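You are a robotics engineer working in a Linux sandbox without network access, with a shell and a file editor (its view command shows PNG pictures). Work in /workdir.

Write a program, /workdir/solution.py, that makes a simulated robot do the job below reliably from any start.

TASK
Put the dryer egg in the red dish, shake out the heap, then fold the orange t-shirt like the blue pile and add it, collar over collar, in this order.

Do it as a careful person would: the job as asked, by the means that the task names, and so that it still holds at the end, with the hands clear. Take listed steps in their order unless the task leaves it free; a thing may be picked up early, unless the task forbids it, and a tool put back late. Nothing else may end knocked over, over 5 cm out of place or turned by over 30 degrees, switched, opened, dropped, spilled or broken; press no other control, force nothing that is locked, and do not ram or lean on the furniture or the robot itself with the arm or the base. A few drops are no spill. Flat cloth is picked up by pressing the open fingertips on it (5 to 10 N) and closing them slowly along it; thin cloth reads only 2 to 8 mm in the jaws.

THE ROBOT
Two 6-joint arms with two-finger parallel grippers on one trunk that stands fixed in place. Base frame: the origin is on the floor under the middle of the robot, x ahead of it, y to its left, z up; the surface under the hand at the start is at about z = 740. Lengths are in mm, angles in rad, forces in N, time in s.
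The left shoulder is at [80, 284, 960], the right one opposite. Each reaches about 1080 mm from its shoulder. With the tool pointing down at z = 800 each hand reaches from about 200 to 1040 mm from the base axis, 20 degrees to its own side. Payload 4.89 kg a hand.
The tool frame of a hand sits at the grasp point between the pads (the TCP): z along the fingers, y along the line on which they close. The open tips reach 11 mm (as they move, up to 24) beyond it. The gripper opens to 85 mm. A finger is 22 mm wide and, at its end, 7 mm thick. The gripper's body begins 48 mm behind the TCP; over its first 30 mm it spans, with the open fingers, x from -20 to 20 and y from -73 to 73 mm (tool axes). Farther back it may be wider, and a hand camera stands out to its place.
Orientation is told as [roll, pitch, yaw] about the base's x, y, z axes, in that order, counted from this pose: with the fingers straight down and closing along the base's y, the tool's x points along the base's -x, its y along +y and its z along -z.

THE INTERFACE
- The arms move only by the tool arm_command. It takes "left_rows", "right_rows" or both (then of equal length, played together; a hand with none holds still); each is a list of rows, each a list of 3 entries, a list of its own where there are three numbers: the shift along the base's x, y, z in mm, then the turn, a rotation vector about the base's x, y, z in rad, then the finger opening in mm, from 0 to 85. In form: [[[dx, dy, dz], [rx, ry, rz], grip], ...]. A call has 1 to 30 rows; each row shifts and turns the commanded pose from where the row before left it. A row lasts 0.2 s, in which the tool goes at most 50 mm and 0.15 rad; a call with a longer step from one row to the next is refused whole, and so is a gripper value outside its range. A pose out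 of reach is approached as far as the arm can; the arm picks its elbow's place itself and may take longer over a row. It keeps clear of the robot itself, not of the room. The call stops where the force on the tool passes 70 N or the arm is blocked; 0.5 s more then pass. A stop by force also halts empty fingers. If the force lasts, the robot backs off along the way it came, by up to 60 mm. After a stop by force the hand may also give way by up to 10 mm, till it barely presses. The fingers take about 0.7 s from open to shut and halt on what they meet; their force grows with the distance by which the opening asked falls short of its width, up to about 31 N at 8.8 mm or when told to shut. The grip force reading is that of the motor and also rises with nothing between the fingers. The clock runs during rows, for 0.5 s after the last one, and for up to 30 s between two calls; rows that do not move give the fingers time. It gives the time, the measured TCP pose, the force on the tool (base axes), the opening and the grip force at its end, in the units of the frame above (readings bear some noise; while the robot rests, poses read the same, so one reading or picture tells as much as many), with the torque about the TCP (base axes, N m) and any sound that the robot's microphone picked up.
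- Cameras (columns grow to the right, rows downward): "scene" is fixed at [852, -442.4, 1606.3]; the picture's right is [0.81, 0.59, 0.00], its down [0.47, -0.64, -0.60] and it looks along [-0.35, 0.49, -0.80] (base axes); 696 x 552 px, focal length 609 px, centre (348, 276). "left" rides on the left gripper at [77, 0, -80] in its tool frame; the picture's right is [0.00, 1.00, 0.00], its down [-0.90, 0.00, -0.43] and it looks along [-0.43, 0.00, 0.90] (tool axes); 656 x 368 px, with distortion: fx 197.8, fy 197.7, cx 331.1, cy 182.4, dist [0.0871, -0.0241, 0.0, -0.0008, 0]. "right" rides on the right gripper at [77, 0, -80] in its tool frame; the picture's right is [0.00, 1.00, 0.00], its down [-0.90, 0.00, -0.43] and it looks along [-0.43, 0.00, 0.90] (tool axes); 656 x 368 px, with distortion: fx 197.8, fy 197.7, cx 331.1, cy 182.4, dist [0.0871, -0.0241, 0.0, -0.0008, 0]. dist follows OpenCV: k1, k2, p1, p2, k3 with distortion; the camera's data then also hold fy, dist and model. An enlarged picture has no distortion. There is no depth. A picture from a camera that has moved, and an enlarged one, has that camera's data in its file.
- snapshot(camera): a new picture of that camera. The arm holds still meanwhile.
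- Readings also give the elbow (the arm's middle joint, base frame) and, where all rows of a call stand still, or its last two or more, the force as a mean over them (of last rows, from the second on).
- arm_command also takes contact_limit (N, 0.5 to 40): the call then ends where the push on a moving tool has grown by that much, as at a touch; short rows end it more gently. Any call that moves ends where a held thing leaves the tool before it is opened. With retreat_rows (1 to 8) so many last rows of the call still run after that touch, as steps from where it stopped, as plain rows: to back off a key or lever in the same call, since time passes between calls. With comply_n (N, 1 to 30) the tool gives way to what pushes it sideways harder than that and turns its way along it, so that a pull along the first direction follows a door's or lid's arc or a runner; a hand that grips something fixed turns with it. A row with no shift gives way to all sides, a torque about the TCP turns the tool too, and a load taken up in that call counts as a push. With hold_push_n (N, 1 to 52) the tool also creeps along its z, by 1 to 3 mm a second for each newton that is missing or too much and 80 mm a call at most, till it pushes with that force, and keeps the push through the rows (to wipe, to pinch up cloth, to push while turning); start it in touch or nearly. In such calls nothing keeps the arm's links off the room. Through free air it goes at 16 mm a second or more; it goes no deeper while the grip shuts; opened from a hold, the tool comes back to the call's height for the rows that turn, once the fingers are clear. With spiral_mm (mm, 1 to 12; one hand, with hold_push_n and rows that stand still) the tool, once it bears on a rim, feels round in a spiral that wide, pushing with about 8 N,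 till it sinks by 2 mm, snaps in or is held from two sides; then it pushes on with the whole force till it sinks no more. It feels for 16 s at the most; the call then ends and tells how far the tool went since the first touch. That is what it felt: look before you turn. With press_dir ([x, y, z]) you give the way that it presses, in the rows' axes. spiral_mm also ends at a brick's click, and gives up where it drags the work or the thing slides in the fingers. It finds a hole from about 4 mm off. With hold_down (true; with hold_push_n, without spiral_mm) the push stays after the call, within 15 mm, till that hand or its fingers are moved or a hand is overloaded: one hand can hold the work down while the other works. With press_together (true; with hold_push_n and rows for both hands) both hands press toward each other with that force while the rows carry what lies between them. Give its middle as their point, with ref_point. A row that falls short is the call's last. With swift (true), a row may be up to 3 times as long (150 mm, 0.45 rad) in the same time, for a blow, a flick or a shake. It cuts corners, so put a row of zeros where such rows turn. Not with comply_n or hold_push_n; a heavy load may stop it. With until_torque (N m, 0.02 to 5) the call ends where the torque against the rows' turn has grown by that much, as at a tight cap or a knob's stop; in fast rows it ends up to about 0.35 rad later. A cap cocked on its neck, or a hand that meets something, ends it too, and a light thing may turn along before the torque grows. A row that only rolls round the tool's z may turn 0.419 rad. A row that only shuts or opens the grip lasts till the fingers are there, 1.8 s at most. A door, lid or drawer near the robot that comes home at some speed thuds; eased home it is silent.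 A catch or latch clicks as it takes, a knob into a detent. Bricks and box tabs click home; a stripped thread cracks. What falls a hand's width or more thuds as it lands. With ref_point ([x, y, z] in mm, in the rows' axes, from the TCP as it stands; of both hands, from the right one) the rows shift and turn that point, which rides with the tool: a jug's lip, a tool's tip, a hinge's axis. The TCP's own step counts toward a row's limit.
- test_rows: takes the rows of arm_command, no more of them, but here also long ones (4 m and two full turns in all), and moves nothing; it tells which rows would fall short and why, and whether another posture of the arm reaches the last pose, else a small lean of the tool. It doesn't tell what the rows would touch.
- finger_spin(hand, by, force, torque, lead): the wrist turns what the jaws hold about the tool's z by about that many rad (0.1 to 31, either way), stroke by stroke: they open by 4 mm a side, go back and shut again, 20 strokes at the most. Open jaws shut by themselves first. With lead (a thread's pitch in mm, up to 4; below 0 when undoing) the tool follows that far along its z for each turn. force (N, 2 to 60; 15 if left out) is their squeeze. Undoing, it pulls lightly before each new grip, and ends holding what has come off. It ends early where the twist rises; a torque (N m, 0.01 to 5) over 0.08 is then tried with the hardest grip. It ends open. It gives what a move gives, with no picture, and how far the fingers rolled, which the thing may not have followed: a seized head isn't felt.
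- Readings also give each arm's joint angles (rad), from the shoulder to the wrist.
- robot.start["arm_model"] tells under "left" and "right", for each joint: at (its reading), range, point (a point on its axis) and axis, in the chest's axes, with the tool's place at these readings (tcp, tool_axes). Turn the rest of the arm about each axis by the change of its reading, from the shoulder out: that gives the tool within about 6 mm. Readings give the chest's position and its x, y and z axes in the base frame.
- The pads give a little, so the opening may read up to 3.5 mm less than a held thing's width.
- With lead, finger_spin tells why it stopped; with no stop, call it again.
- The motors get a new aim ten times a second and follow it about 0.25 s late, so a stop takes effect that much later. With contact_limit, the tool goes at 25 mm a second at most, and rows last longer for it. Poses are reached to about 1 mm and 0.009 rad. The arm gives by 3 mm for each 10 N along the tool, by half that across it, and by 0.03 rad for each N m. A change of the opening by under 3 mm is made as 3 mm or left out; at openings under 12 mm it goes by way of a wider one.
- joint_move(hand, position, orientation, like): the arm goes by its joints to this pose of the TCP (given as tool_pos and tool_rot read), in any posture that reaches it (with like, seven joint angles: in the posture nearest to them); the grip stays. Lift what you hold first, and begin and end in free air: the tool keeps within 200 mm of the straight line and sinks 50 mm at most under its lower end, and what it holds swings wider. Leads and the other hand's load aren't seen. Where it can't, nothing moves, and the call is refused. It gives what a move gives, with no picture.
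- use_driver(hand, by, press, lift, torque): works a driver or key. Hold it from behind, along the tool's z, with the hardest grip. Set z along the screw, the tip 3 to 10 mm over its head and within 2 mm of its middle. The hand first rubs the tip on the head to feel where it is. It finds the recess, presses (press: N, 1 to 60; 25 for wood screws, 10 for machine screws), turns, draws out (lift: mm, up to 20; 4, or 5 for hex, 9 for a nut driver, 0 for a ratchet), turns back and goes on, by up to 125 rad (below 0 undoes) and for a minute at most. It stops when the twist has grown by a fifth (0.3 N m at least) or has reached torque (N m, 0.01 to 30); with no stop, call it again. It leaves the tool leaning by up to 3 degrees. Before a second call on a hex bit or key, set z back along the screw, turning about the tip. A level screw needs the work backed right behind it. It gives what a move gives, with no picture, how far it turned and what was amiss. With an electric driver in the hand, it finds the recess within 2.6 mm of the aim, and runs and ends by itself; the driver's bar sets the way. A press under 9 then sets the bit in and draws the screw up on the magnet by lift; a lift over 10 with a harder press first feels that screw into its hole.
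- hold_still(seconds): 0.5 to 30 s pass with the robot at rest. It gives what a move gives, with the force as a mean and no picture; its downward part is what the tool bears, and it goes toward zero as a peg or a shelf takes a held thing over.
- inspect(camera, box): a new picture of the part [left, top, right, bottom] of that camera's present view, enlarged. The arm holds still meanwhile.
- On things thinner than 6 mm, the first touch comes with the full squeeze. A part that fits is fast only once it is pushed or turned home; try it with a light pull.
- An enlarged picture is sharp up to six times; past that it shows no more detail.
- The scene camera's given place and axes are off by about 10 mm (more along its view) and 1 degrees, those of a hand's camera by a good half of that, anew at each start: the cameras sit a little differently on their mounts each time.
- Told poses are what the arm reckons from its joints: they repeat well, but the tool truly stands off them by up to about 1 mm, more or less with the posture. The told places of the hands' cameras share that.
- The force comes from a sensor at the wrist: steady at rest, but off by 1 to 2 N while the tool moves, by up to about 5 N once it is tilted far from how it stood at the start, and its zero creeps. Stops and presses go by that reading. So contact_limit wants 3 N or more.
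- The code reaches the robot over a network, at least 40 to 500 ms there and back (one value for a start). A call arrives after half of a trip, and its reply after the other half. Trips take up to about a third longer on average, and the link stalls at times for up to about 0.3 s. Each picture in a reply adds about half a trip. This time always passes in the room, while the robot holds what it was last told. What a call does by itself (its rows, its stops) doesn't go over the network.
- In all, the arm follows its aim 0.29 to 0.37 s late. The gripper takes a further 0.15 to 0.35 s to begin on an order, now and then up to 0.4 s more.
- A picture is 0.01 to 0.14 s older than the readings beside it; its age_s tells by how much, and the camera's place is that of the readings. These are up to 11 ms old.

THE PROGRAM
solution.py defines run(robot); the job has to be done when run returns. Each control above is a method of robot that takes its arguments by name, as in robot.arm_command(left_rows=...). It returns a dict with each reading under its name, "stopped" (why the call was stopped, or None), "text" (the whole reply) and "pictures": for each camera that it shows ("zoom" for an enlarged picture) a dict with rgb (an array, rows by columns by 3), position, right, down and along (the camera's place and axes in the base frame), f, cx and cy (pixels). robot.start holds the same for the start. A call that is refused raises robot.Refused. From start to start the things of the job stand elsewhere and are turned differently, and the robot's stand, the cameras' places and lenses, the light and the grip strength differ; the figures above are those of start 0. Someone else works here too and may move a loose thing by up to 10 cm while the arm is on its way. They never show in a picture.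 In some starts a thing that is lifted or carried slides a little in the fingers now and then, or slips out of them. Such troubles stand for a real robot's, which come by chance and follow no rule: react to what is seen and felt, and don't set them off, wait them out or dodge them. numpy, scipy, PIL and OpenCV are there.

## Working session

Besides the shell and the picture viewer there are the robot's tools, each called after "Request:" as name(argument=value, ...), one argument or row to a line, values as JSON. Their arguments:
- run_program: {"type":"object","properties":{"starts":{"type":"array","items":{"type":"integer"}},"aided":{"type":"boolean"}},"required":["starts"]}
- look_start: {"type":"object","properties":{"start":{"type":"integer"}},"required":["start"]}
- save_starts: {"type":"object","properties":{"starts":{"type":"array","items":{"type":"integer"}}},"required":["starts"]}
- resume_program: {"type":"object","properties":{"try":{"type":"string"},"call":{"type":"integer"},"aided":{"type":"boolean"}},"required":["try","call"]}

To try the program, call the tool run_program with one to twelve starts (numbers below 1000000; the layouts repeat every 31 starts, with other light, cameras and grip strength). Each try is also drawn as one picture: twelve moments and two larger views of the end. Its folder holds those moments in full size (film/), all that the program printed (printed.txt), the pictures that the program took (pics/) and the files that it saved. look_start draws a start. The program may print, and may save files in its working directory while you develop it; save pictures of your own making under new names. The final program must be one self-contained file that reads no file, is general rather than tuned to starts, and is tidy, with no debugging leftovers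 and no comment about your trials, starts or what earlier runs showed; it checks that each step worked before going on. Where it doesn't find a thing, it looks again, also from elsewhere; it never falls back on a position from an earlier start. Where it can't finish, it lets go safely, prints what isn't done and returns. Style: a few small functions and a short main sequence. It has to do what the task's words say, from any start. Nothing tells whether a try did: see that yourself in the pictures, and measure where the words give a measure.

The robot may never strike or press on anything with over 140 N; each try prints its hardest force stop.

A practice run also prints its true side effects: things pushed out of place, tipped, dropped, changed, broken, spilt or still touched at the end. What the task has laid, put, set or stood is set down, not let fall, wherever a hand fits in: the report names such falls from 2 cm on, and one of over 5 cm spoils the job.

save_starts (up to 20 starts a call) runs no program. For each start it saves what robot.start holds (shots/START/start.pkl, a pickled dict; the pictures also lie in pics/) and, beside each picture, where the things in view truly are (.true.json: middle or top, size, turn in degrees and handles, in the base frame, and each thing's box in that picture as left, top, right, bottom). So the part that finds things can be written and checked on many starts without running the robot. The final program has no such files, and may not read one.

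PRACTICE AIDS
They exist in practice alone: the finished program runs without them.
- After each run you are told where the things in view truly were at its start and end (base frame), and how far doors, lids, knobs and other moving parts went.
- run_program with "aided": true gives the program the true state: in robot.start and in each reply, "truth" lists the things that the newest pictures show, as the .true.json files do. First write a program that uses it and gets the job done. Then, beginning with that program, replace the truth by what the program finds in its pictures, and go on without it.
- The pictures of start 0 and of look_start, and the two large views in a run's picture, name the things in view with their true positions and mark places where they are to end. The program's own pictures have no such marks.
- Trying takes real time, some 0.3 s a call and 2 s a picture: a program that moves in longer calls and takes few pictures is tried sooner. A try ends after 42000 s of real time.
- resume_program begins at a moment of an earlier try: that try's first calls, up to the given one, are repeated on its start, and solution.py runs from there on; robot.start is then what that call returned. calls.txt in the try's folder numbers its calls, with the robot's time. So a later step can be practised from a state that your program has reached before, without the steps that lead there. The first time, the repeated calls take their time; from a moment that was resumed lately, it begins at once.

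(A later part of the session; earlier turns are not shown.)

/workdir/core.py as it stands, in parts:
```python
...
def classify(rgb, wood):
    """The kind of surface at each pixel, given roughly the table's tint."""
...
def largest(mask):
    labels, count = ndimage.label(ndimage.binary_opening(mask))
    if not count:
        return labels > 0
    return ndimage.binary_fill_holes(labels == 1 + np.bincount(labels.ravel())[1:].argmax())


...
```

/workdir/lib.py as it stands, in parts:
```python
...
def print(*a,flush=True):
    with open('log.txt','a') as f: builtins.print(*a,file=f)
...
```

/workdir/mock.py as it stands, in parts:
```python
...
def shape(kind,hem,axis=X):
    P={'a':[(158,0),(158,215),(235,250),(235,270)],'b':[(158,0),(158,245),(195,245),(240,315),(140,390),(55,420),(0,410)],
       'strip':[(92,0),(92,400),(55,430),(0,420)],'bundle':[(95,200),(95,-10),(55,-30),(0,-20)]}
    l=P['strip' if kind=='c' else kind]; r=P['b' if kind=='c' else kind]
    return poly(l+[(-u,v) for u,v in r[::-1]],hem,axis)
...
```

Request:
run_program(
  starts=[217,220,221,224,225,232,233,239,241,243,244,247],
  aided=true,
)

```text
start 217: the program ran to its end; ended at 266 s after 148 calls; force stops 0; side effects: none; picture: runs/029_start217/film.png
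truly, at the start (base frame, mm): dryer egg middle [572.0, -144.0, 761.0], turned 155.0 degrees; egg dish top [585.0, -289.0, 745.0], turned -80.0 degrees; orange t-shirt middle [723.0, 395.0, 771.0], its own corners (two of the hem, then the upper outer ends) [[697.0, 374.0, 748.0], [723.0, 375.0, 741.0], [805.0, 330.0, 741.0], [667.0, 481.0, 742.0]], the middle of its top edge [760.0, 424.0, 742.0], 21% lying open; red dish middle [585.0, -289.0, 755.0], turned -80.0 degrees; folded blue t-shirt middle [796.0, -290.0, 771.0], turned -88.0 degrees; folded blue t-shirt middle [794.0, -286.0, 750.0], turned -90.0 degrees
truly, at the end (base frame, mm): dryer egg middle [587.0, -287.0, 766.0], turned 133.0 degrees; egg dish top [585.0, -289.0, 745.0], turned -80.0 degrees; orange t-shirt middle [781.0, -290.0, 794.0], its own corners (two of the hem, then the upper outer ends) [[888.0, -242.0, 795.0], [884.0, -302.0, 792.0], [778.0, -246.0, 789.0], [786.0, -340.0, 794.0]], the middle of its top edge [884.0, -300.0, 794.0], 27% lying open

start 220: the program ran to its end; ended at 266 s after 143 calls; force stops 0; side effects: none; picture: runs/029_start220/film.png
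truly, at the start (base frame, mm): dryer egg middle [341.0, -550.0, 761.0], turned 143.0 degrees; egg dish top [319.0, -754.0, 745.0], turned -91.0 degrees; orange t-shirt middle [510.0, -157.0, 771.0], its own corners (two of the hem, then the upper outer ends) [[482.0, -176.0, 748.0], [508.0, -177.0, 741.0], [586.0, -229.0, 741.0], [462.0, -66.0, 742.0]], the middle of its top edge [549.0, -131.0, 742.0], 21% lying open; folded blue t-shirt middle [551.0, -780.0, 771.0], turned -92.0 degrees; folded blue t-shirt middle [549.0, -779.0, 750.0], turned -95.0 degrees; red dish middle [319.0, -754.0, 755.0], turned -91.0 degrees
truly, at the end (base frame, mm): dryer egg middle [322.0, -755.0, 766.0], turned 125.0 degrees; egg dish top [319.0, -754.0, 745.0], turned -91.0 degrees; orange t-shirt middle [535.0, -782.0, 794.0], its own corners (two of the hem, then the upper outer ends) [[628.0, -733.0, 791.0], [628.0, -814.0, 791.0], [530.0, -764.0, 786.0], [560.0, -840.0, 796.0]], the middle of its top edge [641.0, -782.0, 791.0], 27% lying open; red dish middle [319.0, -754.0, 755.0], turned -91.0 degrees; folded blue t-shirt middle [551.0, -780.0, 771.0], turned -92.0 degrees; folded blue t-shirt middle [549.0, -779.0, 750.0], turned -95.0 degrees

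start 221: the program ran to its end; ended at 280 s after 141 calls; force stops 0; side effects: none; picture: runs/029_start221/film.png
truly, at the start (base frame, mm): dryer egg middle [304.0, -554.0, 761.0], turned 175.0 degrees; egg dish top [281.0, -708.0, 745.0], turned -93.0 degrees; orange t-shirt middle [483.0, -93.0, 770.0], its own corners (two of the hem, then the upper outer ends) [[451.0, -105.0, 748.0], [477.0, -112.0, 741.0], [542.0, -179.0, 741.0], [454.0, 6.0, 742.0]], the middle of its top edge [526.0, -76.0, 742.0], 22% lying open; red dish middle [281.0, -708.0, 755.0], turned -93.0 degrees
truly, at the end (base frame, mm): dryer egg middle [288.0, -705.0, 766.0], turned -145.0 degrees; egg dish top [281.0, -708.0, 745.0], turned -93.0 degrees; orange t-shirt middle [506.0, -727.0, 794.0], its own corners (two of the hem, then the upper outer ends) [[613.0, -700.0, 793.0], [591.0, -790.0, 790.0], [526.0, -705.0, 786.0], [516.0, -779.0, 796.0]], the middle of its top edge [610.0, -745.0, 789.0], 27% lying open; red dish middle [281.0, -708.0, 755.0], turned -93.0 degrees; folded blue t-shirt middle [521.0, -728.0, 771.0], turned -109.0 degrees; folded blue t-shirt middle [519.0, -722.0, 750.0], turned -112.0 degrees

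start 224: the program ran to its end; ended at 288 s after 141 calls; force stops 0; side effects: none; picture: runs/029_start224/film.png
truly, at the start (base frame, mm): dryer egg middle [480.0, 7.0, 761.0], turned 177.0 degrees; egg dish top [435.0, -191.0, 745.0], turned -89.0 degrees; orange t-shirt middle [646.0, 492.0, 770.0], its own corners (two of the hem, then the upper outer ends) [[613.0, 484.0, 748.0], [638.0, 475.0, 741.0], [696.0, 401.0, 741.0], [628.0, 594.0, 742.0]], the middle of its top edge [691.0, 505.0, 742.0], 21% lying open; folded blue t-shirt middle [644.0, -194.0, 771.0], turned -90.0 degrees; folded blue t-shirt middle [642.0, -191.0, 750.0], turned -93.0 degrees; red dish middle [435.0, -191.0, 755.0], turned -89.0 degrees
truly, at the end (base frame, mm): dryer egg middle [438.0, -188.0, 766.0], turned -140.0 degrees; egg dish top [435.0, -191.0, 745.0], turned -89.0 degrees; orange t-shirt middle [413.0, 149.0, 716.0], its own corners (two of the hem, then the upper outer ends) [[617.0, 176.0, 752.0], [594.0, 133.0, 749.0], [319.0, 190.0, 648.0], [337.0, 110.0, 675.0]], the middle of its top edge [347.0, 164.0, 592.0], 36% lying open
fold_in_half: the edge could not be lifted
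fold_in_half: the fingers got no cloth

start 225: the program ran to its end; ended at 313 s after 149 calls; force stops 0; side effects: none; picture: runs/029_start225/film.png
truly, at the start (base frame, mm): dryer egg middle [589.0, -144.0, 761.0], turned -167.0 degrees; egg dish top [600.0, -318.0, 745.0], turned -91.0 degrees; orange t-shirt middle [712.0, 365.0, 771.0], its own corners (two of the hem, then the upper outer ends) [[682.0, 350.0, 748.0], [708.0, 347.0, 741.0], [781.0, 287.0, 741.0], [673.0, 461.0, 742.0]], the middle of its top edge [753.0, 388.0, 742.0], 22% lying open; red dish middle [600.0, -318.0, 755.0], turned -91.0 degrees; folded blue t-shirt middle [822.0, -296.0, 771.0], turned -109.0 degrees; folded blue t-shirt middle [820.0, -291.0, 750.0], turned -111.0 degrees
truly, at the end (base frame, mm): dryer egg middle [589.0, -319.0, 766.0], turned -151.0 degrees; egg dish top [600.0, -318.0, 745.0], turned -91.0 degrees; orange t-shirt middle [815.0, -295.0, 793.0], its own corners (two of the hem, then the upper outer ends) [[935.0, -285.0, 794.0], [899.0, -369.0, 792.0], [860.0, -275.0, 786.0], [794.0, -343.0, 795.0]], the middle of its top edge [897.0, -334.0, 790.0], 28% lying open

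start 232: the program ran to its end; ended at 313 s after 151 calls; force stops 0; side effects: none; picture: runs/029_start232/film.png
truly, at the start (base frame, mm): dryer egg middle [484.0, -159.0, 761.0], turned -177.0 degrees; egg dish top [453.0, -368.0, 745.0], turned -91.0 degrees; orange t-shirt middle [650.0, 326.0, 770.0], its own corners (two of the hem, then the upper outer ends) [[616.0, 323.0, 748.0], [639.0, 310.0, 741.0], [685.0, 228.0, 741.0], [648.0, 430.0, 742.0]], the middle of its top edge [696.0, 332.0, 742.0], 21% lying open; folded blue t-shirt middle [673.0, -361.0, 771.0], turned -73.0 degrees; red dish middle [453.0, -368.0, 755.0], turned -91.0 degrees; folded blue t-shirt middle [671.0, -353.0, 750.0], turned -76.0 degrees
truly, at the end (base frame, mm): dryer egg middle [447.0, -365.0, 766.0], turned -148.0 degrees; egg dish top [453.0, -368.0, 745.0], turned -91.0 degrees; orange t-shirt middle [653.0, -375.0, 794.0], its own corners (two of the hem, then the upper outer ends) [[724.0, -295.0, 794.0], [748.0, -353.0, 792.0], [645.0, -336.0, 787.0], [679.0, -413.0, 795.0]], the middle of its top edge [756.0, -359.0, 796.0], 27% lying open; red dish middle [453.0, -368.0, 755.0], turned -91.0 degrees

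start 233: the program ran to its end; ended at 266 s after 148 calls; force stops 0; side effects: none; picture: runs/029_start233/film.png
truly, at the start (base frame, mm): dryer egg middle [556.0, -88.0, 761.0], turned 172.0 degrees; egg dish top [619.0, -312.0, 745.0], turned -87.0 degrees; orange t-shirt middle [802.0, 325.0, 770.0], its own corners (two of the hem, then the upper outer ends) [[769.0, 318.0, 748.0], [793.0, 308.0, 741.0], [848.0, 232.0, 741.0], [788.0, 428.0, 742.0]], the middle of its top edge [847.0, 336.0, 742.0], 21% lying open; red dish middle [619.0, -312.0, 755.0], turned -87.0 degrees; folded blue t-shirt middle [825.0, -322.0, 771.0], turned -87.0 degrees; folded blue t-shirt middle [825.0, -317.0, 750.0], turned -90.0 degrees
truly, at the end (base frame, mm): dryer egg middle [615.0, -307.0, 766.0], turned 123.0 degrees; egg dish top [619.0, -312.0, 745.0], turned -87.0 degrees; orange t-shirt middle [810.0, -331.0, 795.0], its own corners (two of the hem, then the upper outer ends) [[908.0, -285.0, 793.0], [908.0, -347.0, 799.0], [824.0, -290.0, 790.0], [820.0, -364.0, 804.0]], the middle of its top edge [908.0, -325.0, 791.0], 26% lying open

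start 239: the program ran to its end; ended at 249 s after 142 calls; force stops 0; side effects: none; picture: runs/029_start239/film.png
truly, at the start (base frame, mm): dryer egg middle [394.0, -102.0, 761.0], turned 161.0 degrees; egg dish top [388.0, -282.0, 745.0], turned -79.0 degrees; orange t-shirt middle [523.0, 337.0, 770.0], its own corners (two of the hem, then the upper outer ends) [[490.0, 335.0, 748.0], [512.0, 321.0, 741.0], [555.0, 238.0, 741.0], [526.0, 441.0, 742.0]], the middle of its top edge [570.0, 341.0, 742.0], 22% lying open; folded blue t-shirt middle [617.0, -315.0, 771.0], turned -74.0 degrees; folded blue t-shirt middle [616.0, -306.0, 750.0], turned -77.0 degrees; red dish middle [388.0, -282.0, 755.0], turned -79.0 degrees
truly, at the end (base frame, mm): dryer egg middle [390.0, -279.0, 766.0], turned 139.0 degrees; egg dish top [388.0, -282.0, 745.0], turned -79.0 degrees; orange t-shirt middle [597.0, -326.0, 794.0], its own corners (two of the hem, then the upper outer ends) [[681.0, -245.0, 792.0], [700.0, -311.0, 797.0], [588.0, -303.0, 786.0], [632.0, -359.0, 798.0]], the middle of its top edge [686.0, -288.0, 795.0], 27% lying open; red dish middle [388.0, -282.0, 755.0], turned -79.0 degrees

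start 241: the program ran to its end; ended at 294 s after 145 calls; force stops 0; side effects: none; picture: runs/029_start241/film.png
truly, at the start (base frame, mm): dryer egg middle [421.0, -286.0, 761.0], turned 170.0 degrees; egg dish top [463.0, -440.0, 745.0], turned -86.0 degrees; orange t-shirt middle [642.0, 183.0, 770.0], its own corners (two of the hem, then the upper outer ends) [[609.0, 179.0, 748.0], [633.0, 167.0, 741.0], [681.0, 86.0, 741.0], [637.0, 287.0, 742.0]], the middle of its top edge [689.0, 190.0, 742.0], 22% lying open; folded blue t-shirt middle [665.0, -483.0, 771.0], turned -89.0 degrees; folded blue t-shirt middle [663.0, -480.0, 750.0], turned -92.0 degrees; red dish middle [463.0, -440.0, 755.0], turned -86.0 degrees
truly, at the end (base frame, mm): dryer egg middle [458.0, -436.0, 766.0], turned 127.0 degrees; egg dish top [463.0, -440.0, 745.0], turned -86.0 degrees; orange t-shirt middle [647.0, -477.0, 793.0], its own corners (two of the hem, then the upper outer ends) [[752.0, -416.0, 792.0], [752.0, -518.0, 796.0], [641.0, -448.0, 787.0], [670.0, -524.0, 796.0]], the middle of its top edge [751.0, -480.0, 790.0], 26% lying open; red dish middle [463.0, -440.0, 755.0], turned -86.0 degrees

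start 243: the program ran to its end; ended at 262 s after 140 calls; force stops 0; side effects: none; picture: runs/029_start243/film.png
truly, at the start (base frame, mm): dryer egg middle [403.0, -101.0, 761.0], turned 134.0 degrees; egg dish top [391.0, -280.0, 745.0], turned -96.0 degrees; orange t-shirt middle [511.0, 288.0, 770.0], its own corners (two of the hem, then the upper outer ends) [[477.0, 290.0, 748.0], [498.0, 274.0, 741.0], [530.0, 186.0, 741.0], [526.0, 391.0, 742.0]], the middle of its top edge [558.0, 287.0, 742.0], 21% lying open; folded blue t-shirt middle [628.0, -320.0, 771.0], turned -111.0 degrees; folded blue t-shirt middle [626.0, -312.0, 750.0], turned -114.0 degrees; red dish middle [391.0, -280.0, 755.0], turned -96.0 degrees
truly, at the end (base frame, mm): dryer egg middle [393.0, -278.0, 766.0], turned 118.0 degrees; egg dish top [391.0, -280.0, 745.0], turned -96.0 degrees; orange t-shirt middle [608.0, -319.0, 794.0], its own corners (two of the hem, then the upper outer ends) [[729.0, -298.0, 793.0], [691.0, -378.0, 800.0], [652.0, -292.0, 787.0], [601.0, -371.0, 796.0]], the middle of its top edge [702.0, -355.0, 790.0], 28% lying open; red dish middle [391.0, -280.0, 755.0], turned -96.0 degrees

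start 244: the program ran to its end; ended at 325 s after 149 calls; force stops 0; side effects: none; picture: runs/029_start244/film.png
truly, at the start (base frame, mm): dryer egg middle [587.0, -36.0, 761.0], turned -178.0 degrees; egg dish top [585.0, -213.0, 745.0], turned -92.0 degrees; orange t-shirt middle [719.0, 433.0, 770.0], its own corners (two of the hem, then the upper outer ends) [[686.0, 427.0, 748.0], [710.0, 416.0, 741.0], [763.0, 339.0, 741.0], [707.0, 536.0, 742.0]], the middle of its top edge [765.0, 443.0, 742.0], 21% lying open; red dish middle [585.0, -213.0, 755.0], turned -92.0 degrees; folded blue t-shirt middle [818.0, -212.0, 771.0], turned -87.0 degrees; folded blue t-shirt middle [817.0, -207.0, 750.0], turned -90.0 degrees
truly, at the end (base frame, mm): dryer egg middle [584.0, -211.0, 766.0], turned -147.0 degrees; egg dish top [585.0, -213.0, 745.0], turned -92.0 degrees; orange t-shirt middle [800.0, -215.0, 795.0], its own corners (two of the hem, then the upper outer ends) [[899.0, -168.0, 791.0], [892.0, -244.0, 799.0], [814.0, -176.0, 787.0], [805.0, -251.0, 799.0]], the middle of its top edge [903.0, -217.0, 790.0], 26% lying open

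start 247: the program ran to its end; ended at 300 s after 147 calls; force stops 0; side effects: none; picture: runs/029_start247/film.png
truly, at the start (base frame, mm): dryer egg middle [562.0, -223.0, 761.0], turned 135.0 degrees; egg dish top [587.0, -420.0, 745.0], turned -96.0 degrees; orange t-shirt middle [807.0, 209.0, 770.0], its own corners (two of the hem, then the upper outer ends) [[773.0, 204.0, 748.0], [797.0, 193.0, 741.0], [846.0, 113.0, 741.0], [801.0, 312.0, 742.0]], the middle of its top edge [853.0, 217.0, 742.0], 21% lying open; red dish middle [587.0, -420.0, 755.0], turned -96.0 degrees; folded blue t-shirt middle [806.0, -416.0, 771.0], turned -77.0 degrees; folded blue t-shirt middle [805.0, -407.0, 750.0], turned -79.0 degrees
truly, at the end (base frame, mm): dryer egg middle [589.0, -420.0, 766.0], turned 121.0 degrees; egg dish top [587.0, -420.0, 745.0], turned -96.0 degrees; orange t-shirt middle [790.0, -422.0, 794.0], its own corners (two of the hem, then the upper outer ends) [[882.0, -346.0, 794.0], [886.0, -406.0, 801.0], [814.0, -373.0, 789.0], [808.0, -471.0, 796.0]], the middle of its top edge [882.0, -413.0, 802.0], 27% lying open; red dish middle [587.0, -420.0, 755.0], turned -96.0 degrees
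```

```bash
cd /workdir && grep -H DRIFT runs/029_*/log.txt | cut -c10- && python tmp/stats.py '029_*' && python relief.py '029_*' bundle,end 245 8
```

```text
start217/log.txt:DRIFT along -5 left -8
start220/log.txt:DRIFT along -4 left 1
start221/log.txt:DRIFT along -3 left 7
start225/log.txt:DRIFT along -9 left -5
start232/log.txt:DRIFT along -21 left 16
start233/log.txt:DRIFT along -8 left 3
start239/log.txt:DRIFT along -4 left 4
start241/log.txt:DRIFT along 4 left 10
start243/log.txt:DRIFT along -8 left 2
start244/log.txt:DRIFT along -10 left 1
start247/log.txt:DRIFT along -5 left 0
029_217 | flat A145 L436 l255 r235 hem300 +2d | 445x185 f0.93 n6/16 | 220x179 f0.93 n11/1
029_220 | flat A139 L435 l250 r212 hem309 +1d | 441x182 f0.94 n4/18 | 218x178 f0.93 n12/1
029_221 | flat A141 L428 l249 r229 hem298 +1d | 439x183 f0.94 n8/15 | 219x179 f0.93 n12/1
029_224 | flat A137 L410 l243 r221 hem306 -1d | 436x188 f0.92 n6/16
029_225 | flat A142 L431 l252 r222 hem306 +0d | 443x181 f0.92 n11/16 | 218x178 f0.92 n12/1
029_232 | flat A140 L426 l237 r234 hem301 +1d | 439x183 f0.95 n6/11 | 220x179 f0.93 n12/1
029_233 | flat A140 L434 l252 r225 hem302 -1d | 441x185 f0.93 n5/16 | 219x178 f0.93 n11/1
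029_239 | flat A141 L428 l250 r230 hem310 +1d | 436x183 f0.94 n4/14 | 218x177 f0.93 n11/1
029_241 | flat A139 L425 l243 r228 hem300 -1d | 438x182 f0.91 n7/14 | 219x178 f0.93 n12/1
029_243 | flat A137 L416 l249 r219 hem302 +2d | 439x184 f0.93 n6/15 | 218x178 f0.92 n12/1
029_244 | flat A137 L425 l243 r222 hem302 -0d | 440x181 f0.90 n8/12 | 219x177 f0.92 n12/1
029_247 | flat A141 L434 l250 r222 hem300 +0d | 443x184 f0.94 n6/16 | 219x179 f0.93 n12/1
029_start217 bundle h 18/28/36 sd 5.1 214x189 fill 0.95
029_start217 end h 14/22/32 sd 5.1 208x200 fill 0.92 F-8 N-8 L+9 R+9 +2d
029_start220 bundle h 14/22/30 sd 4.5 218x194 fill 0.93
029_start220 end h 14/22/34 sd 5.3 212x211 fill 0.88 F-3 N+2 L+14 R+14 +7d
029_start221 bundle h 16/26/33 sd 4.4 218x195 fill 0.93
029_start221 end h 16/22/32 sd 4.6 218x199 fill 0.90 F-7 N+2 L+7 R+15 +3d
029_start225 bundle h 10/24/34 sd 6.4 211x196 fill 0.92
029_start225 end h 9/20/36 sd 6.6 205x207 fill 0.91 F-1 N-12 L+9 R+15 -4d
029_start232 bundle h 18/28/42 sd 5.7 204x196 fill 0.95
029_start232 end h 14/24/33 sd 5.7 215x204 fill 0.89 F-16 N+3 L+2 R+18 +1d
029_start233 bundle h 20/28/38 sd 4.6 207x185 fill 0.95
029_start233 end h 18/27/38 sd 5.1 213x191 fill 0.93 F-9 N-1 L-1 R+11 +3d
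029_start239 bundle h 9/20/28 sd 5.4 217x189 fill 0.94
029_start239 end h 18/26/33 sd 4.6 215x193 fill 0.92 F-11 N+9 L+9 R+14 +6d
029_start241 bundle h 16/22/36 sd 5.1 215x199 fill 0.92
029_start241 end h 15/21/33 sd 5.1 209x194 fill 0.91 F-15 N-0 L+11 R+1 +1d
029_start243 bundle h 15/22/34 sd 5.1 210x192 fill 0.95
029_start243 end h 12/21/34 sd 6.0 212x201 fill 0.91 F-14 N+4 L+7 R+12 +4d
029_start244 bundle h 15/22/36 sd 6.6 206x194 fill 0.93
029_start244 end h 12/22/36 sd 7.3 218x194 fill 0.88 F-12 N-3 L+9 R+10 -3d
029_start247 bundle h 16/24/36 sd 4.8 212x204 fill 0.91
029_start247 end h 18/24/34 sd 4.7 205x204 fill 0.93 F-17 N-1 L+9 R+13 +0d
```

View /workdir/tmp/v.png

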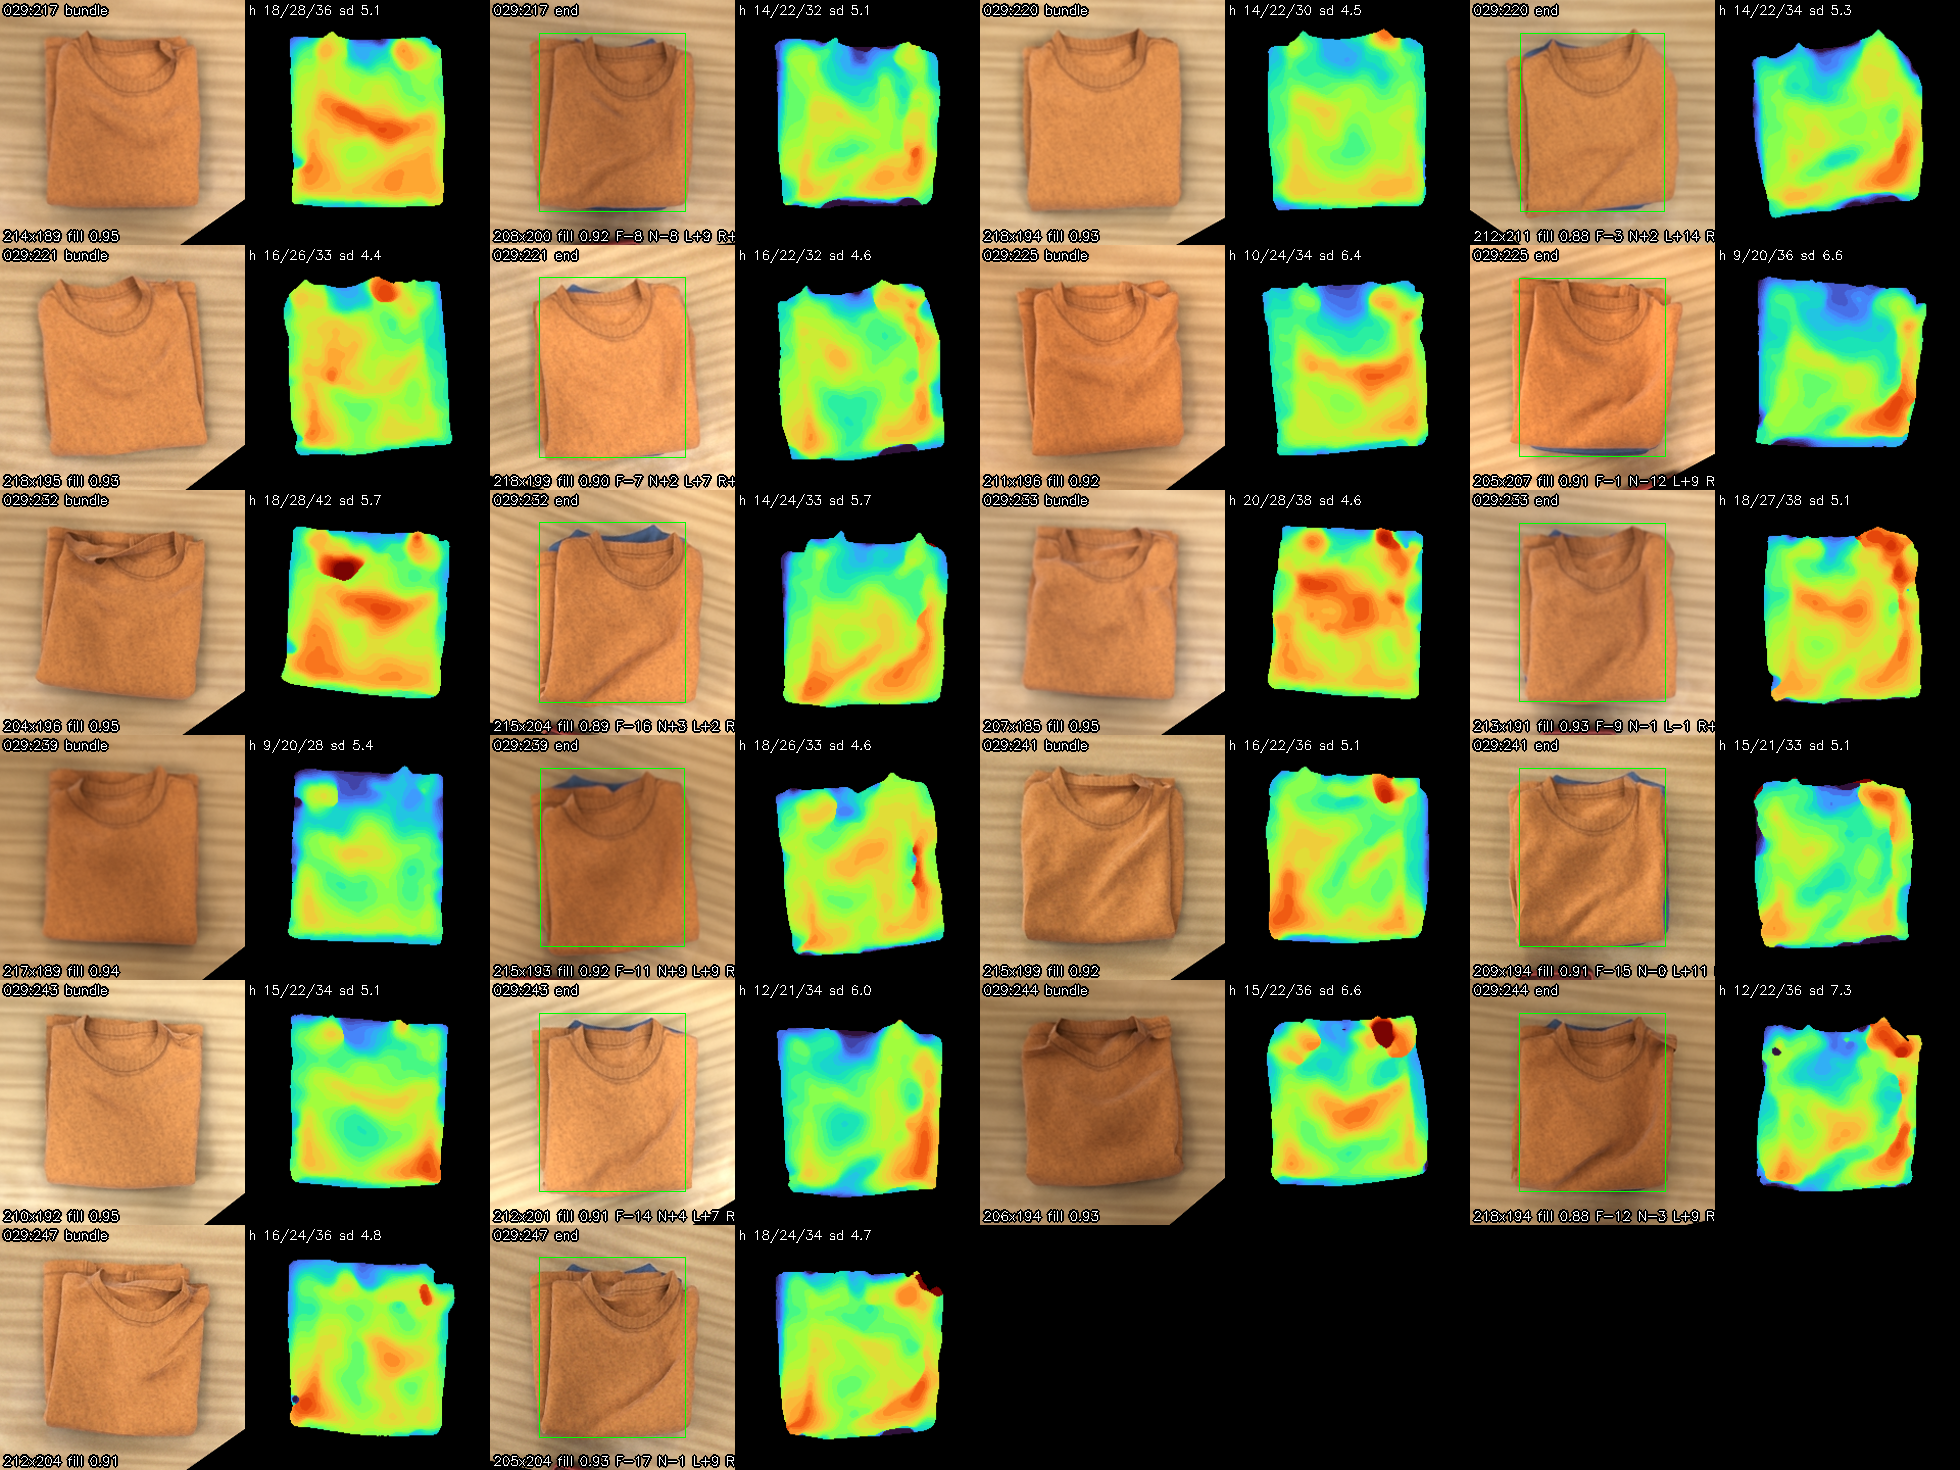

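```bash
cd /workdir && grep -n -A14 'KEPT strip' runs/029_start224/log.txt | cut -c1-330; ls runs/029_start224 | grep top_ | tail -8; python mont.py '029_*' fold_in_half:0,hem_drift:0 245 470 8; ls runs/029_start217 | grep drift
```

```text
91:KEPT strip after call 103
92-104 [224.4|2476] travel<photograph<find<fold_in_half L[ 328  581 1063] r[0.0, 0.01, -0.8] w40.5 F[-0.5  0.3 -0.6] R[ 541   96 1250] r[0.0, -0.09, 0.82] w85.3 F[-0.7  0.4 -0.5] 
93-105    shirt {'centre': [577, 153, 747], 'corners': [[397, 67, 744], [798, 65, 753], [806, 241, 742], [397, 245, 752]], 'top_z': 767.0, 'own_corners': [[802, 191, 751], [789, 140, 750], [457, 198, 767], [476, 117, 758]], 'lies_open': 0.52, 'neck': [384, 161, 742]}
94-106 [228.2|2480] travel<pinch<fold<fold_in_half L[394 232 893] r[-0.0, 0.01, -1.58] w48.3 F[ 0.   0.3 -0.9] R[402  75 892] r[-0.0, 0.0, 1.56] w48.3 F[0.  0.6 0.2] 
95-107 [229.8|2492] press_down<pinch<fold<fold_in_half L[395 233 786] r[-0.0, 0.0, -1.58] w48.3 F[-0.1 -0.4 -0.7] R[402  76 785] r[0.0, 0.0, 1.56] w48.3 F[-0.1  0.1 -0.4] 
96-108 [231.1|2523] press_down<pinch<fold<fold_in_half L[396 232 764] r[0.0, 0.0, -1.58] w49.3 F[0.  1.1 7.7] R[403  76 764] r[-0.01, 0.0, 1.56] w49.3 F[ 0.7 -1.   8.3] 
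97-109 [232.9|2586] pinch<fold<fold_in_half L[397 232 767] r[0.01, 0.0, -1.58] w1.4 F[ 3.6 -0.3 15. ] R[404  77 768] r[-0.01, -0.0, 1.56] w4.1 F[ 0.1  0.3 15.8] 
98-110 [234.5|2646] fold<fold_in_half L[306 234 773] r[0.0, 0.0, -1.58] w1.4 F[-0.1  0.4  0.6] R[314  76 772] r[-0.0, 0.0, 1.56] w3.7 F[0.  0.4 0. ] 
99-111 [237.3|2755] fold<fold_in_half L[535 231 835] r[-0.18, 0.0, -1.58] w0.7 F[ 0.3  0.  -0.3] R[536  74 831] r[0.18, 0.0, 1.56] w3.7 F[-0.4 -0.6 -0.2] 
100-112 [239.8|2876] fold<fold_in_half L[307 234 773] r[0.0, 0.0, -1.58] w0.7 F[ 0.1 -0.1 -0.3] R[314  76 773] r[0.0, 0.0, 1.56] w3.7 F[-0.1  0.5 -0.5] 
101-113 [240.9|2917] back_off R[314  76 768] r[0.0, 0.0, 1.56] w3.7 F[-0.2  0.4  0.2] 
102-114 [242.7|2975] let_go<back_off L[307 234 773] r[-0.0, 0.0, -1.58] w55.8 F[-0.2 -0.1 -0.3] 
103-115 [244.4|3035] let_go<back_off L[307 234 844] r[0.0, 0.0, -1.58] w55.8 F[-0.1  0.  -0.7] 
104-116 [246.1|3100] let_go<back_off R[314  76 769] r[0.0, 0.0, 1.56] w55.8 F[-0.4  0.5  0.3] 
105-117 [247.5|3134] let_go<back_off R[314  76 839] r[0.0, 0.0, 1.56] w55.8 F[-0.4  0.3 -0.5] 
top_17_fold_side_4.pkl
top_18_fold_side_4.pkl
top_19_fold_right_side_4.pkl
top_20_fold_side_4.pkl
top_21_fold_side_4.pkl
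top_22_fold_in_half_4.pkl
top_23_fold_in_half_4.pkl
top_24_fold_in_half_4.pkl
top_23_hem_drift_0.pkl
```

```bash
cd /workdir && cat > tmp/pw.py <<'EOF'
import sys,glob,re
for r in sorted(sum((glob.glob('runs/'+p) for p in sys.argv[1].split(',')),[])):
    out=[]
    for l in open(r+'/log.txt'):
        m=re.match(r'\d+ \[\S+\] (pinch<\S+|scoop\S+)',l)
        if m:
            w=re.findall(r' w([\d.]+)',l)
            if float(w[0])<25: out.append(m.group(1).split('<')[-1].replace('fold_','')[:5]+' '+'/'.join(w))
    print(r[5:].replace('_start',':'),' | '.join(out))
EOF
python tmp/pw.py '020_*,029_*'
python - <<'EOF'
import sys,glob,pickle,cv2,numpy as np
sys.path.insert(0,'/workdir'); import core
L=[]
for r in sorted(glob.glob('/workdir/runs/029_*')):
    for f in (sorted(glob.glob(r+'/top_*fold_in_half_4.pkl'))[:1]+(glob.glob(r+'/top_*hem_drift_0.pkl') or [None])):
        if f is None: L.append(L[0]*0); continue
        o,step,rgb=pickle.load(open(f,'rb'))
        if 'drift' in f:
            im=cv2.resize(rgb[60:-80,43:-43],None,fx=1.33,fy=1.33); c=(len(rgb)/2-43)*1.33; im=im[:,:240].copy(); cv2.drawMarker(im,(int(c),int((len(rgb)/2-60)*1.33)),(0,255,0),0,10); im=np.pad(im,((0,420-len(im)),(0,240-im.shape[1]),(0,0)))
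        else:
            m=core.largest(core.classify(rgb,np.array([.19,.31]))==4); v,u=np.nonzero(m); cv,cu=(v.min()+v.max())/2,(u.min()+u.max())/2; k=1.13/step
            im=cv2.warpAffine(rgb,np.array([[k,0,cu-k*120],[0,k,cv-k*210]]),(240,420),flags=cv2.INTER_CUBIC|cv2.WARP_INVERSE_MAP)
        cv2.putText(im,r[-3:],(3,14),0,0.5,(0,255,0),1); L.append(im)
cv2.imwrite('/workdir/tmp/v.png',np.vstack([np.hstack(L[i:i+8]) for i in range(0,24,8)])[...,::-1])
EOF
```

```text
020:186 draw_ 4.3 | sprea 4.3/5.0 | sprea 4.3/2.3 | left_ 2.3/1.7 | right 3.3/2.6 | in_ha 4.0/4.0 | add_t 6.3
020:187 draw_ 5.1 | sprea 4.4/4.8 | sprea 2.4/2.4 | left_ 2.7/2.4 | right 2.7/2.7 | in_ha 3.1/4.1
020:188 draw_ 7.2 | sprea 3.6/6.8 | sprea 4.4/3.6 | left_ 2.3/2.9 | right 2.9/3.6 | in_ha 2.9/5.6 | add_t 16.8
020:189 draw_ 6.7 | sprea 5.1/5.1 | sprea 2.4/2.9 | left_ 2.4/2.4 | right 2.9/2.4 | in_ha 3.2/3.5 | add_t 6.4
020:190 draw_ 6.8 | sprea 4.4/6.5 | sprea 3.1/2.9 | left_ 2.9/2.3 | right 2.1/2.9 | in_ha 3.6/3.9 | add_t 6.8
020:194 draw_ 4.0 | sprea 4.0/4.4 | sprea 2.4/2.8 | left_ 3.2/2.0 | right 3.6/2.4 | in_ha 3.2/3.6 | add_t 24.4
020:200 draw_ 6.8 | sprea 3.6/5.3 | sprea 4.1/2.4 | left_ 2.4/2.4 | right 2.4/2.7 | in_ha 6.5/4.1 | add_t 6.8
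020:204 draw_ 6.3 | sprea 4.0/5.2 | sprea 4.0/2.7 | left_ 2.7/2.3 | right 2.3/3.1 | in_ha 4.0/4.0 | add_t 7.1
020:205 draw_ 5.6 | sprea 4.0/6.0 | sprea 2.4/2.4 | left_ 2.8/2.4 | right 2.8/2.4 | in_ha 5.2/3.6 | add_t 6.8
020:213 draw_ 6.8 | sprea 3.6/5.6 | sprea 2.4/2.4 | left_ 3.6/0.8 | left_ 2.4 | right 2.8/2.8 | in_ha 2.0/3.6 | add_t 6.8
020:214 draw_ 4.3 | sprea 4.0/4.7 | sprea 2.5/2.9 | left_ 2.5/2.5 | right 2.5/2.9 | in_ha 3.2/3.2 | add_t 5.8
020:218 draw_ 5.6 | sprea 3.8/6.3 | sprea 3.1/2.4 | left_ 2.4/2.1 | right 2.8/2.8 | in_ha 3.1/3.5 | add_t 6.3
029:217 draw_ 6.5 | sprea 4.7/5.6 | sprea 2.5/3.7 | left_ 2.8/2.5 | right 2.8/3.1 | in_ha 3.1/4.0 | add_t 8.4
029:220 draw_ 6.8 | sprea 4.0/5.9 | sprea 2.9/2.9 | left_ 3.6/2.3 | right 2.9/2.9 | in_ha 3.6/4.3 | add_t 7.6
029:221 draw_ 6.1 | sprea 4.1/4.8 | sprea 2.4/2.7 | left_ 2.7/2.4 | right 2.4/2.7 | in_ha 2.0/4.1 | add_t 8.8
029:224 draw_ 6.1 | sprea 4.1/5.1 | sprea 3.7/2.4 | left_ 2.4/3.1 | right 2.4/2.7 | in_ha 1.4/4.1 | in_ha 0.0/0.0 | in_ha 0.0/0.0 | in_ha 0.0/0.0
029:225 draw_ 6.5 | sprea 3.9/4.7 | sprea 3.6/2.3 | left_ 2.3/2.1 | right 2.3/3.1 | in_ha 2.9/3.6 | add_t 8.1
029:232 draw_ 6.0 | sprea 4.0/4.8 | sprea 2.8/2.8 | left_ 3.2/3.2 | right 3.2/2.4 | in_ha 0.4/4.0 | in_ha 6.4 | add_t 6.8
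029:233 draw_ 5.3 | sprea 3.6/4.8 | sprea 3.6/2.7 | left_ 3.2/2.0 | right 2.7/3.2 | in_ha 2.4/4.4 | add_t 9.5
029:239 draw_ 6.8 | sprea 4.0/6.8 | sprea 4.5/3.2 | left_ 2.5/2.8 | right 2.8/3.2 | in_ha 2.8/4.8 | add_t 10.0
029:241 draw_ 6.3 | sprea 3.9/6.3 | sprea 3.3/2.7 | left_ 2.4/3.9 | right 2.7/2.4 | in_ha 2.1/2.7 | add_t 7.2
029:243 draw_ 6.0 | sprea 3.6/6.0 | sprea 2.7/2.4 | left_ 2.4/2.4 | right 2.4/3.3 | in_ha 3.6/3.6 | add_t 9.3
029:244 draw_ 6.0 | sprea 3.6/4.8 | sprea 3.6/2.4 | left_ 1.9/1.9 | right 2.9/2.9 | in_ha 2.9/4.3 | add_t 6.8
029:247 draw_ 6.4 | sprea 4.0/5.3 | sprea 2.9/2.9 | left_ 3.3/2.0 | right 2.9/2.9 | in_ha 3.5/3.3 | add_t 7.3
```

View /workdir/tmp/v.png

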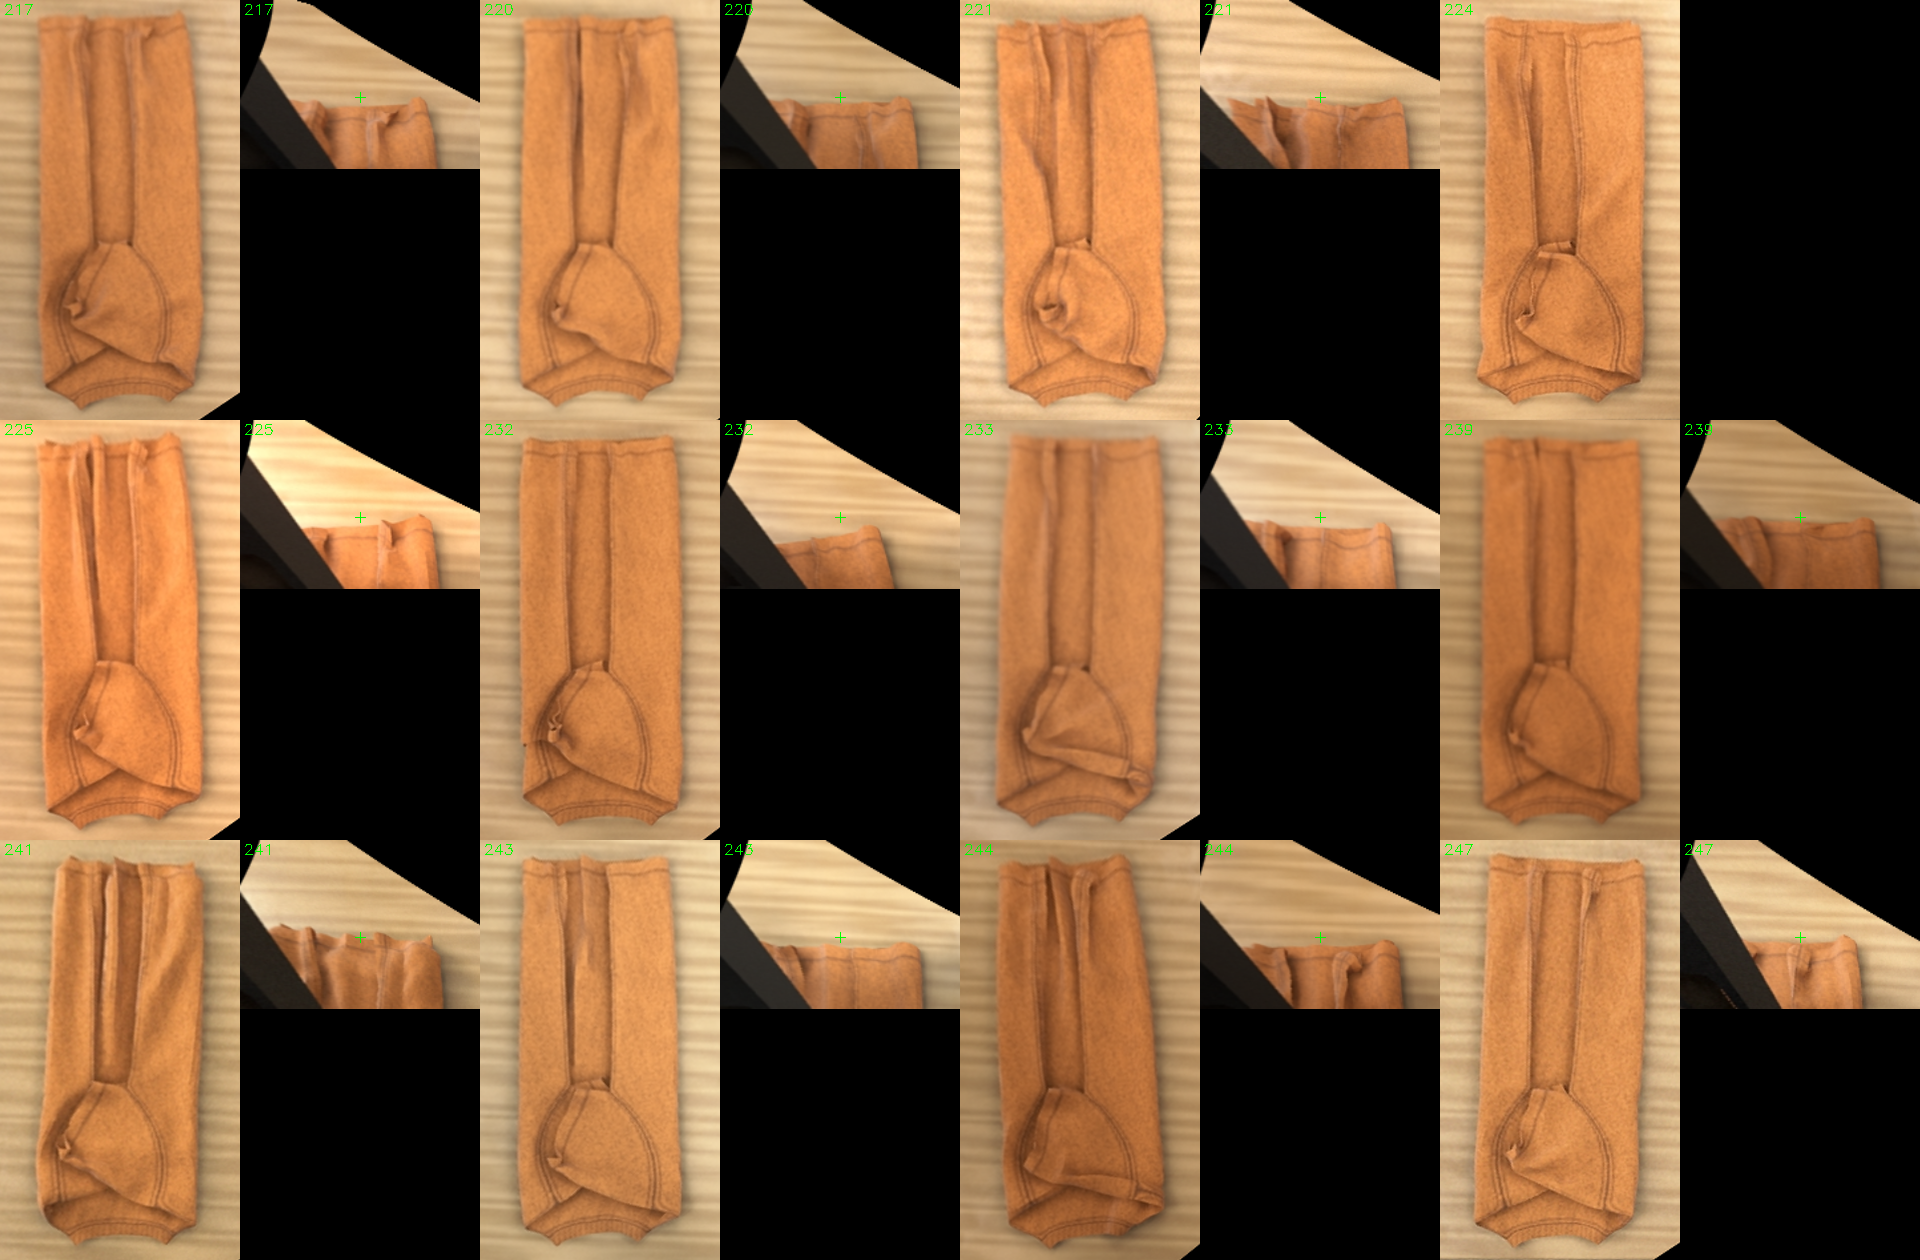

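```bash
cd /workdir && cat runs/*/log.txt | grep -v '^[0-9]*    shirt' | sed -E 's/^[0-9]+ \[[^]]*\] //; s/[LR]\[[^]]*\] r\[[^]]*\] w[0-9.]+ F\[[^]]*\]//g; s/[0-9.-]+/N/g' | grep -E '[a-z]+ +[A-Za-z]+ [a-z]+ [a-z]+' | cut -c1-200 | sort | uniq -c | sort -rn | head -30; cat runs/0[12]*/printed.txt | sed -E 's/[0-9.]+/N/g' | cut -c1-120 | sort | uniq -c | sort -rn | head -20
```

```text
     30 put_egg_in_dish  stopped in row N (right hand): the force on the tool changed by as much as was asked; the commanded pose now lies on the row's line, as far along as the tool got
     24 set_egg_down<put_egg_in_dish  stopped in row N (right hand): the force on the tool changed by as much as was asked; the commanded pose now lies on the row's line, as far along as the tool got
     23 set_egg_down<put_egg_in_dish<P  stopped in row N (right hand): the force on the tool changed by as much as was asked; the commanded pose now lies on the row's line, as far along as the tool got
     15 shake_out<P   stopped in row N (left hand): the force on the tool changed by as much as was asked; the commanded pose now lies on the row's line, as far along as the tool got
     12 shake_out<spread   stopped in row N (right hand): the force on the tool changed by as much as was asked; the commanded pose now lies on the row's line, as far along as the tool got
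     12 shake_out<spread   stopped in row N (left hand): the force on the tool changed by as much as was asked; the commanded pose now lies on the row's line, as far along as the tool got
     12 photograph<views    right hand out of reach, approached as far as the arm can: row N (row N: joint N at its end (N is at the shoulder); short by N mm and N rad)
     11 photograph<views   right hand out of reach, approached as far as the arm can: row N (row N: joint N at its end (N is at the shoulder); short by N mm and N rad)
     10 Traceback (most recent call last):
     10    stopped in row N (left hand): the force on the tool changed by as much as was asked; the commanded pose now lies on the row's line, as far along as the tool got
      9 photograph<views    stops so far: N, the hardest at N N
      8 shake_out<P   stopped in row N (right hand): the force on the tool changed by as much as was asked; the commanded pose now lies on the row's line, as far along as the tool got
      8 shake_out   stopped in row N (left hand): the force on the tool changed by as much as was asked; the commanded pose now lies on the row's line, as far along as the tool got
      8 pinch   stops so far: N, the hardest at N N
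      6 photograph<views   stops so far: N, the hardest at N N
      6 let_go   stops so far: N, the hardest at N N
      5 photograph<views   right hand out of reach, approached as far as the arm can: row N (row N: joint N at its end (N is at the shoulder); short by N mm and N rad) stops so far: N, the hardest at N N
      5 photograph<views    right hand out of reach, approached as far as the arm can: row N (row N: the arm would meet the other arm; short by N mm and N rad)
      4 photograph<views   right hand out of reach, approached as far as the arm can: row N (row N: the arm would meet the other arm; short by N mm and N rad)
      4 photograph<views    right hand out of reach, approached as far as the arm can: row N (row N: joint N at its end (N is at the shoulder); short by N mm and N rad) stops so far: N, the hardest at N N
      4 photograph<find    stops so far: N, the hardest at N N
      3 coreNTrouble: the fingers hold no cloth
      3 coreNTrouble: it went wrong again and again
      3 The above exception was the direct cause of the following exception:
      3     raise Trouble("the fingers hold no cloth")
      3     raise Trouble("it went wrong again and again") from trouble
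      2 travel<photograph<calibrate    right hand out of reach, approached as far as the arm can: row N (row N: joint N at its end (N is at the shoulder); short by N mm and N rad)
      2 shake_out   stopped in row N (right hand): the force on the tool changed by as much as was asked; the commanded pose now lies on the row's line, as far along as the tool got
      2 photograph<views  stopped in row N (left hand): the force on the tool passed its limit at N N (the readings are from after the stop) (hand on the other arm); the commanded pose is now the measured one
      2 photograph<calibrate   right hand out of reach, approached as far as the arm can: row N (row N: joint N at its end (N is at the shoulder); short by N mm and N rad)
      8 check_pile: an edge of the shirt is N mm off the pile's
      6 fold_in_half: the fingers hold no cloth
      4 N | N | N | zN:N  meet the robot's body | zN:N  meet the robot's body | zN:N  meet the robot's body | zN:N  meet the rob
      3 Traceback (most recent call last):
      3 SHORT down
      3 SHORT close
      3 N | N | N | zN:N  meet the robot's body | zN:N  meet the robot's body | zN:N  meet the robot's body | zN:ok | zN:ok
      3 N | N | -N | zN:N  meet the robot's body | zN:N  meet the robot's body | zN:N  meet the robot's body | zN:ok | zN:ok
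      3   File "solutionNpy", line N, in run
      3   File "<frozen runpy>", line N, in _run_module_as_main
      3   File "<frozen runpy>", line N, in _run_code
      3     got = runpyNrun_path("solutionNpy")["run"](Robot())
      2 fold_in_half: the shirt is not folded to the pile's size
      2 SHORT release
      2 SHORT fold
      1 {'at': [-N, -N, N, N, N, N, -N], 'range': [[-N, N], [-N, N], [N, N], [N, N], [-N, N], [-N, N], [-N, N]], 'point': [[N, -
      1 right hand would fall short: row N, N, N, N, N, N (row N: the arm can't take that pose from this posture; short by N mm 
      1 put_egg_in_dish: stopped in row N (right hand): the force on the tool changed by as much as was asked; the commanded pos
      1 put_egg_in_dish: out of reach
```

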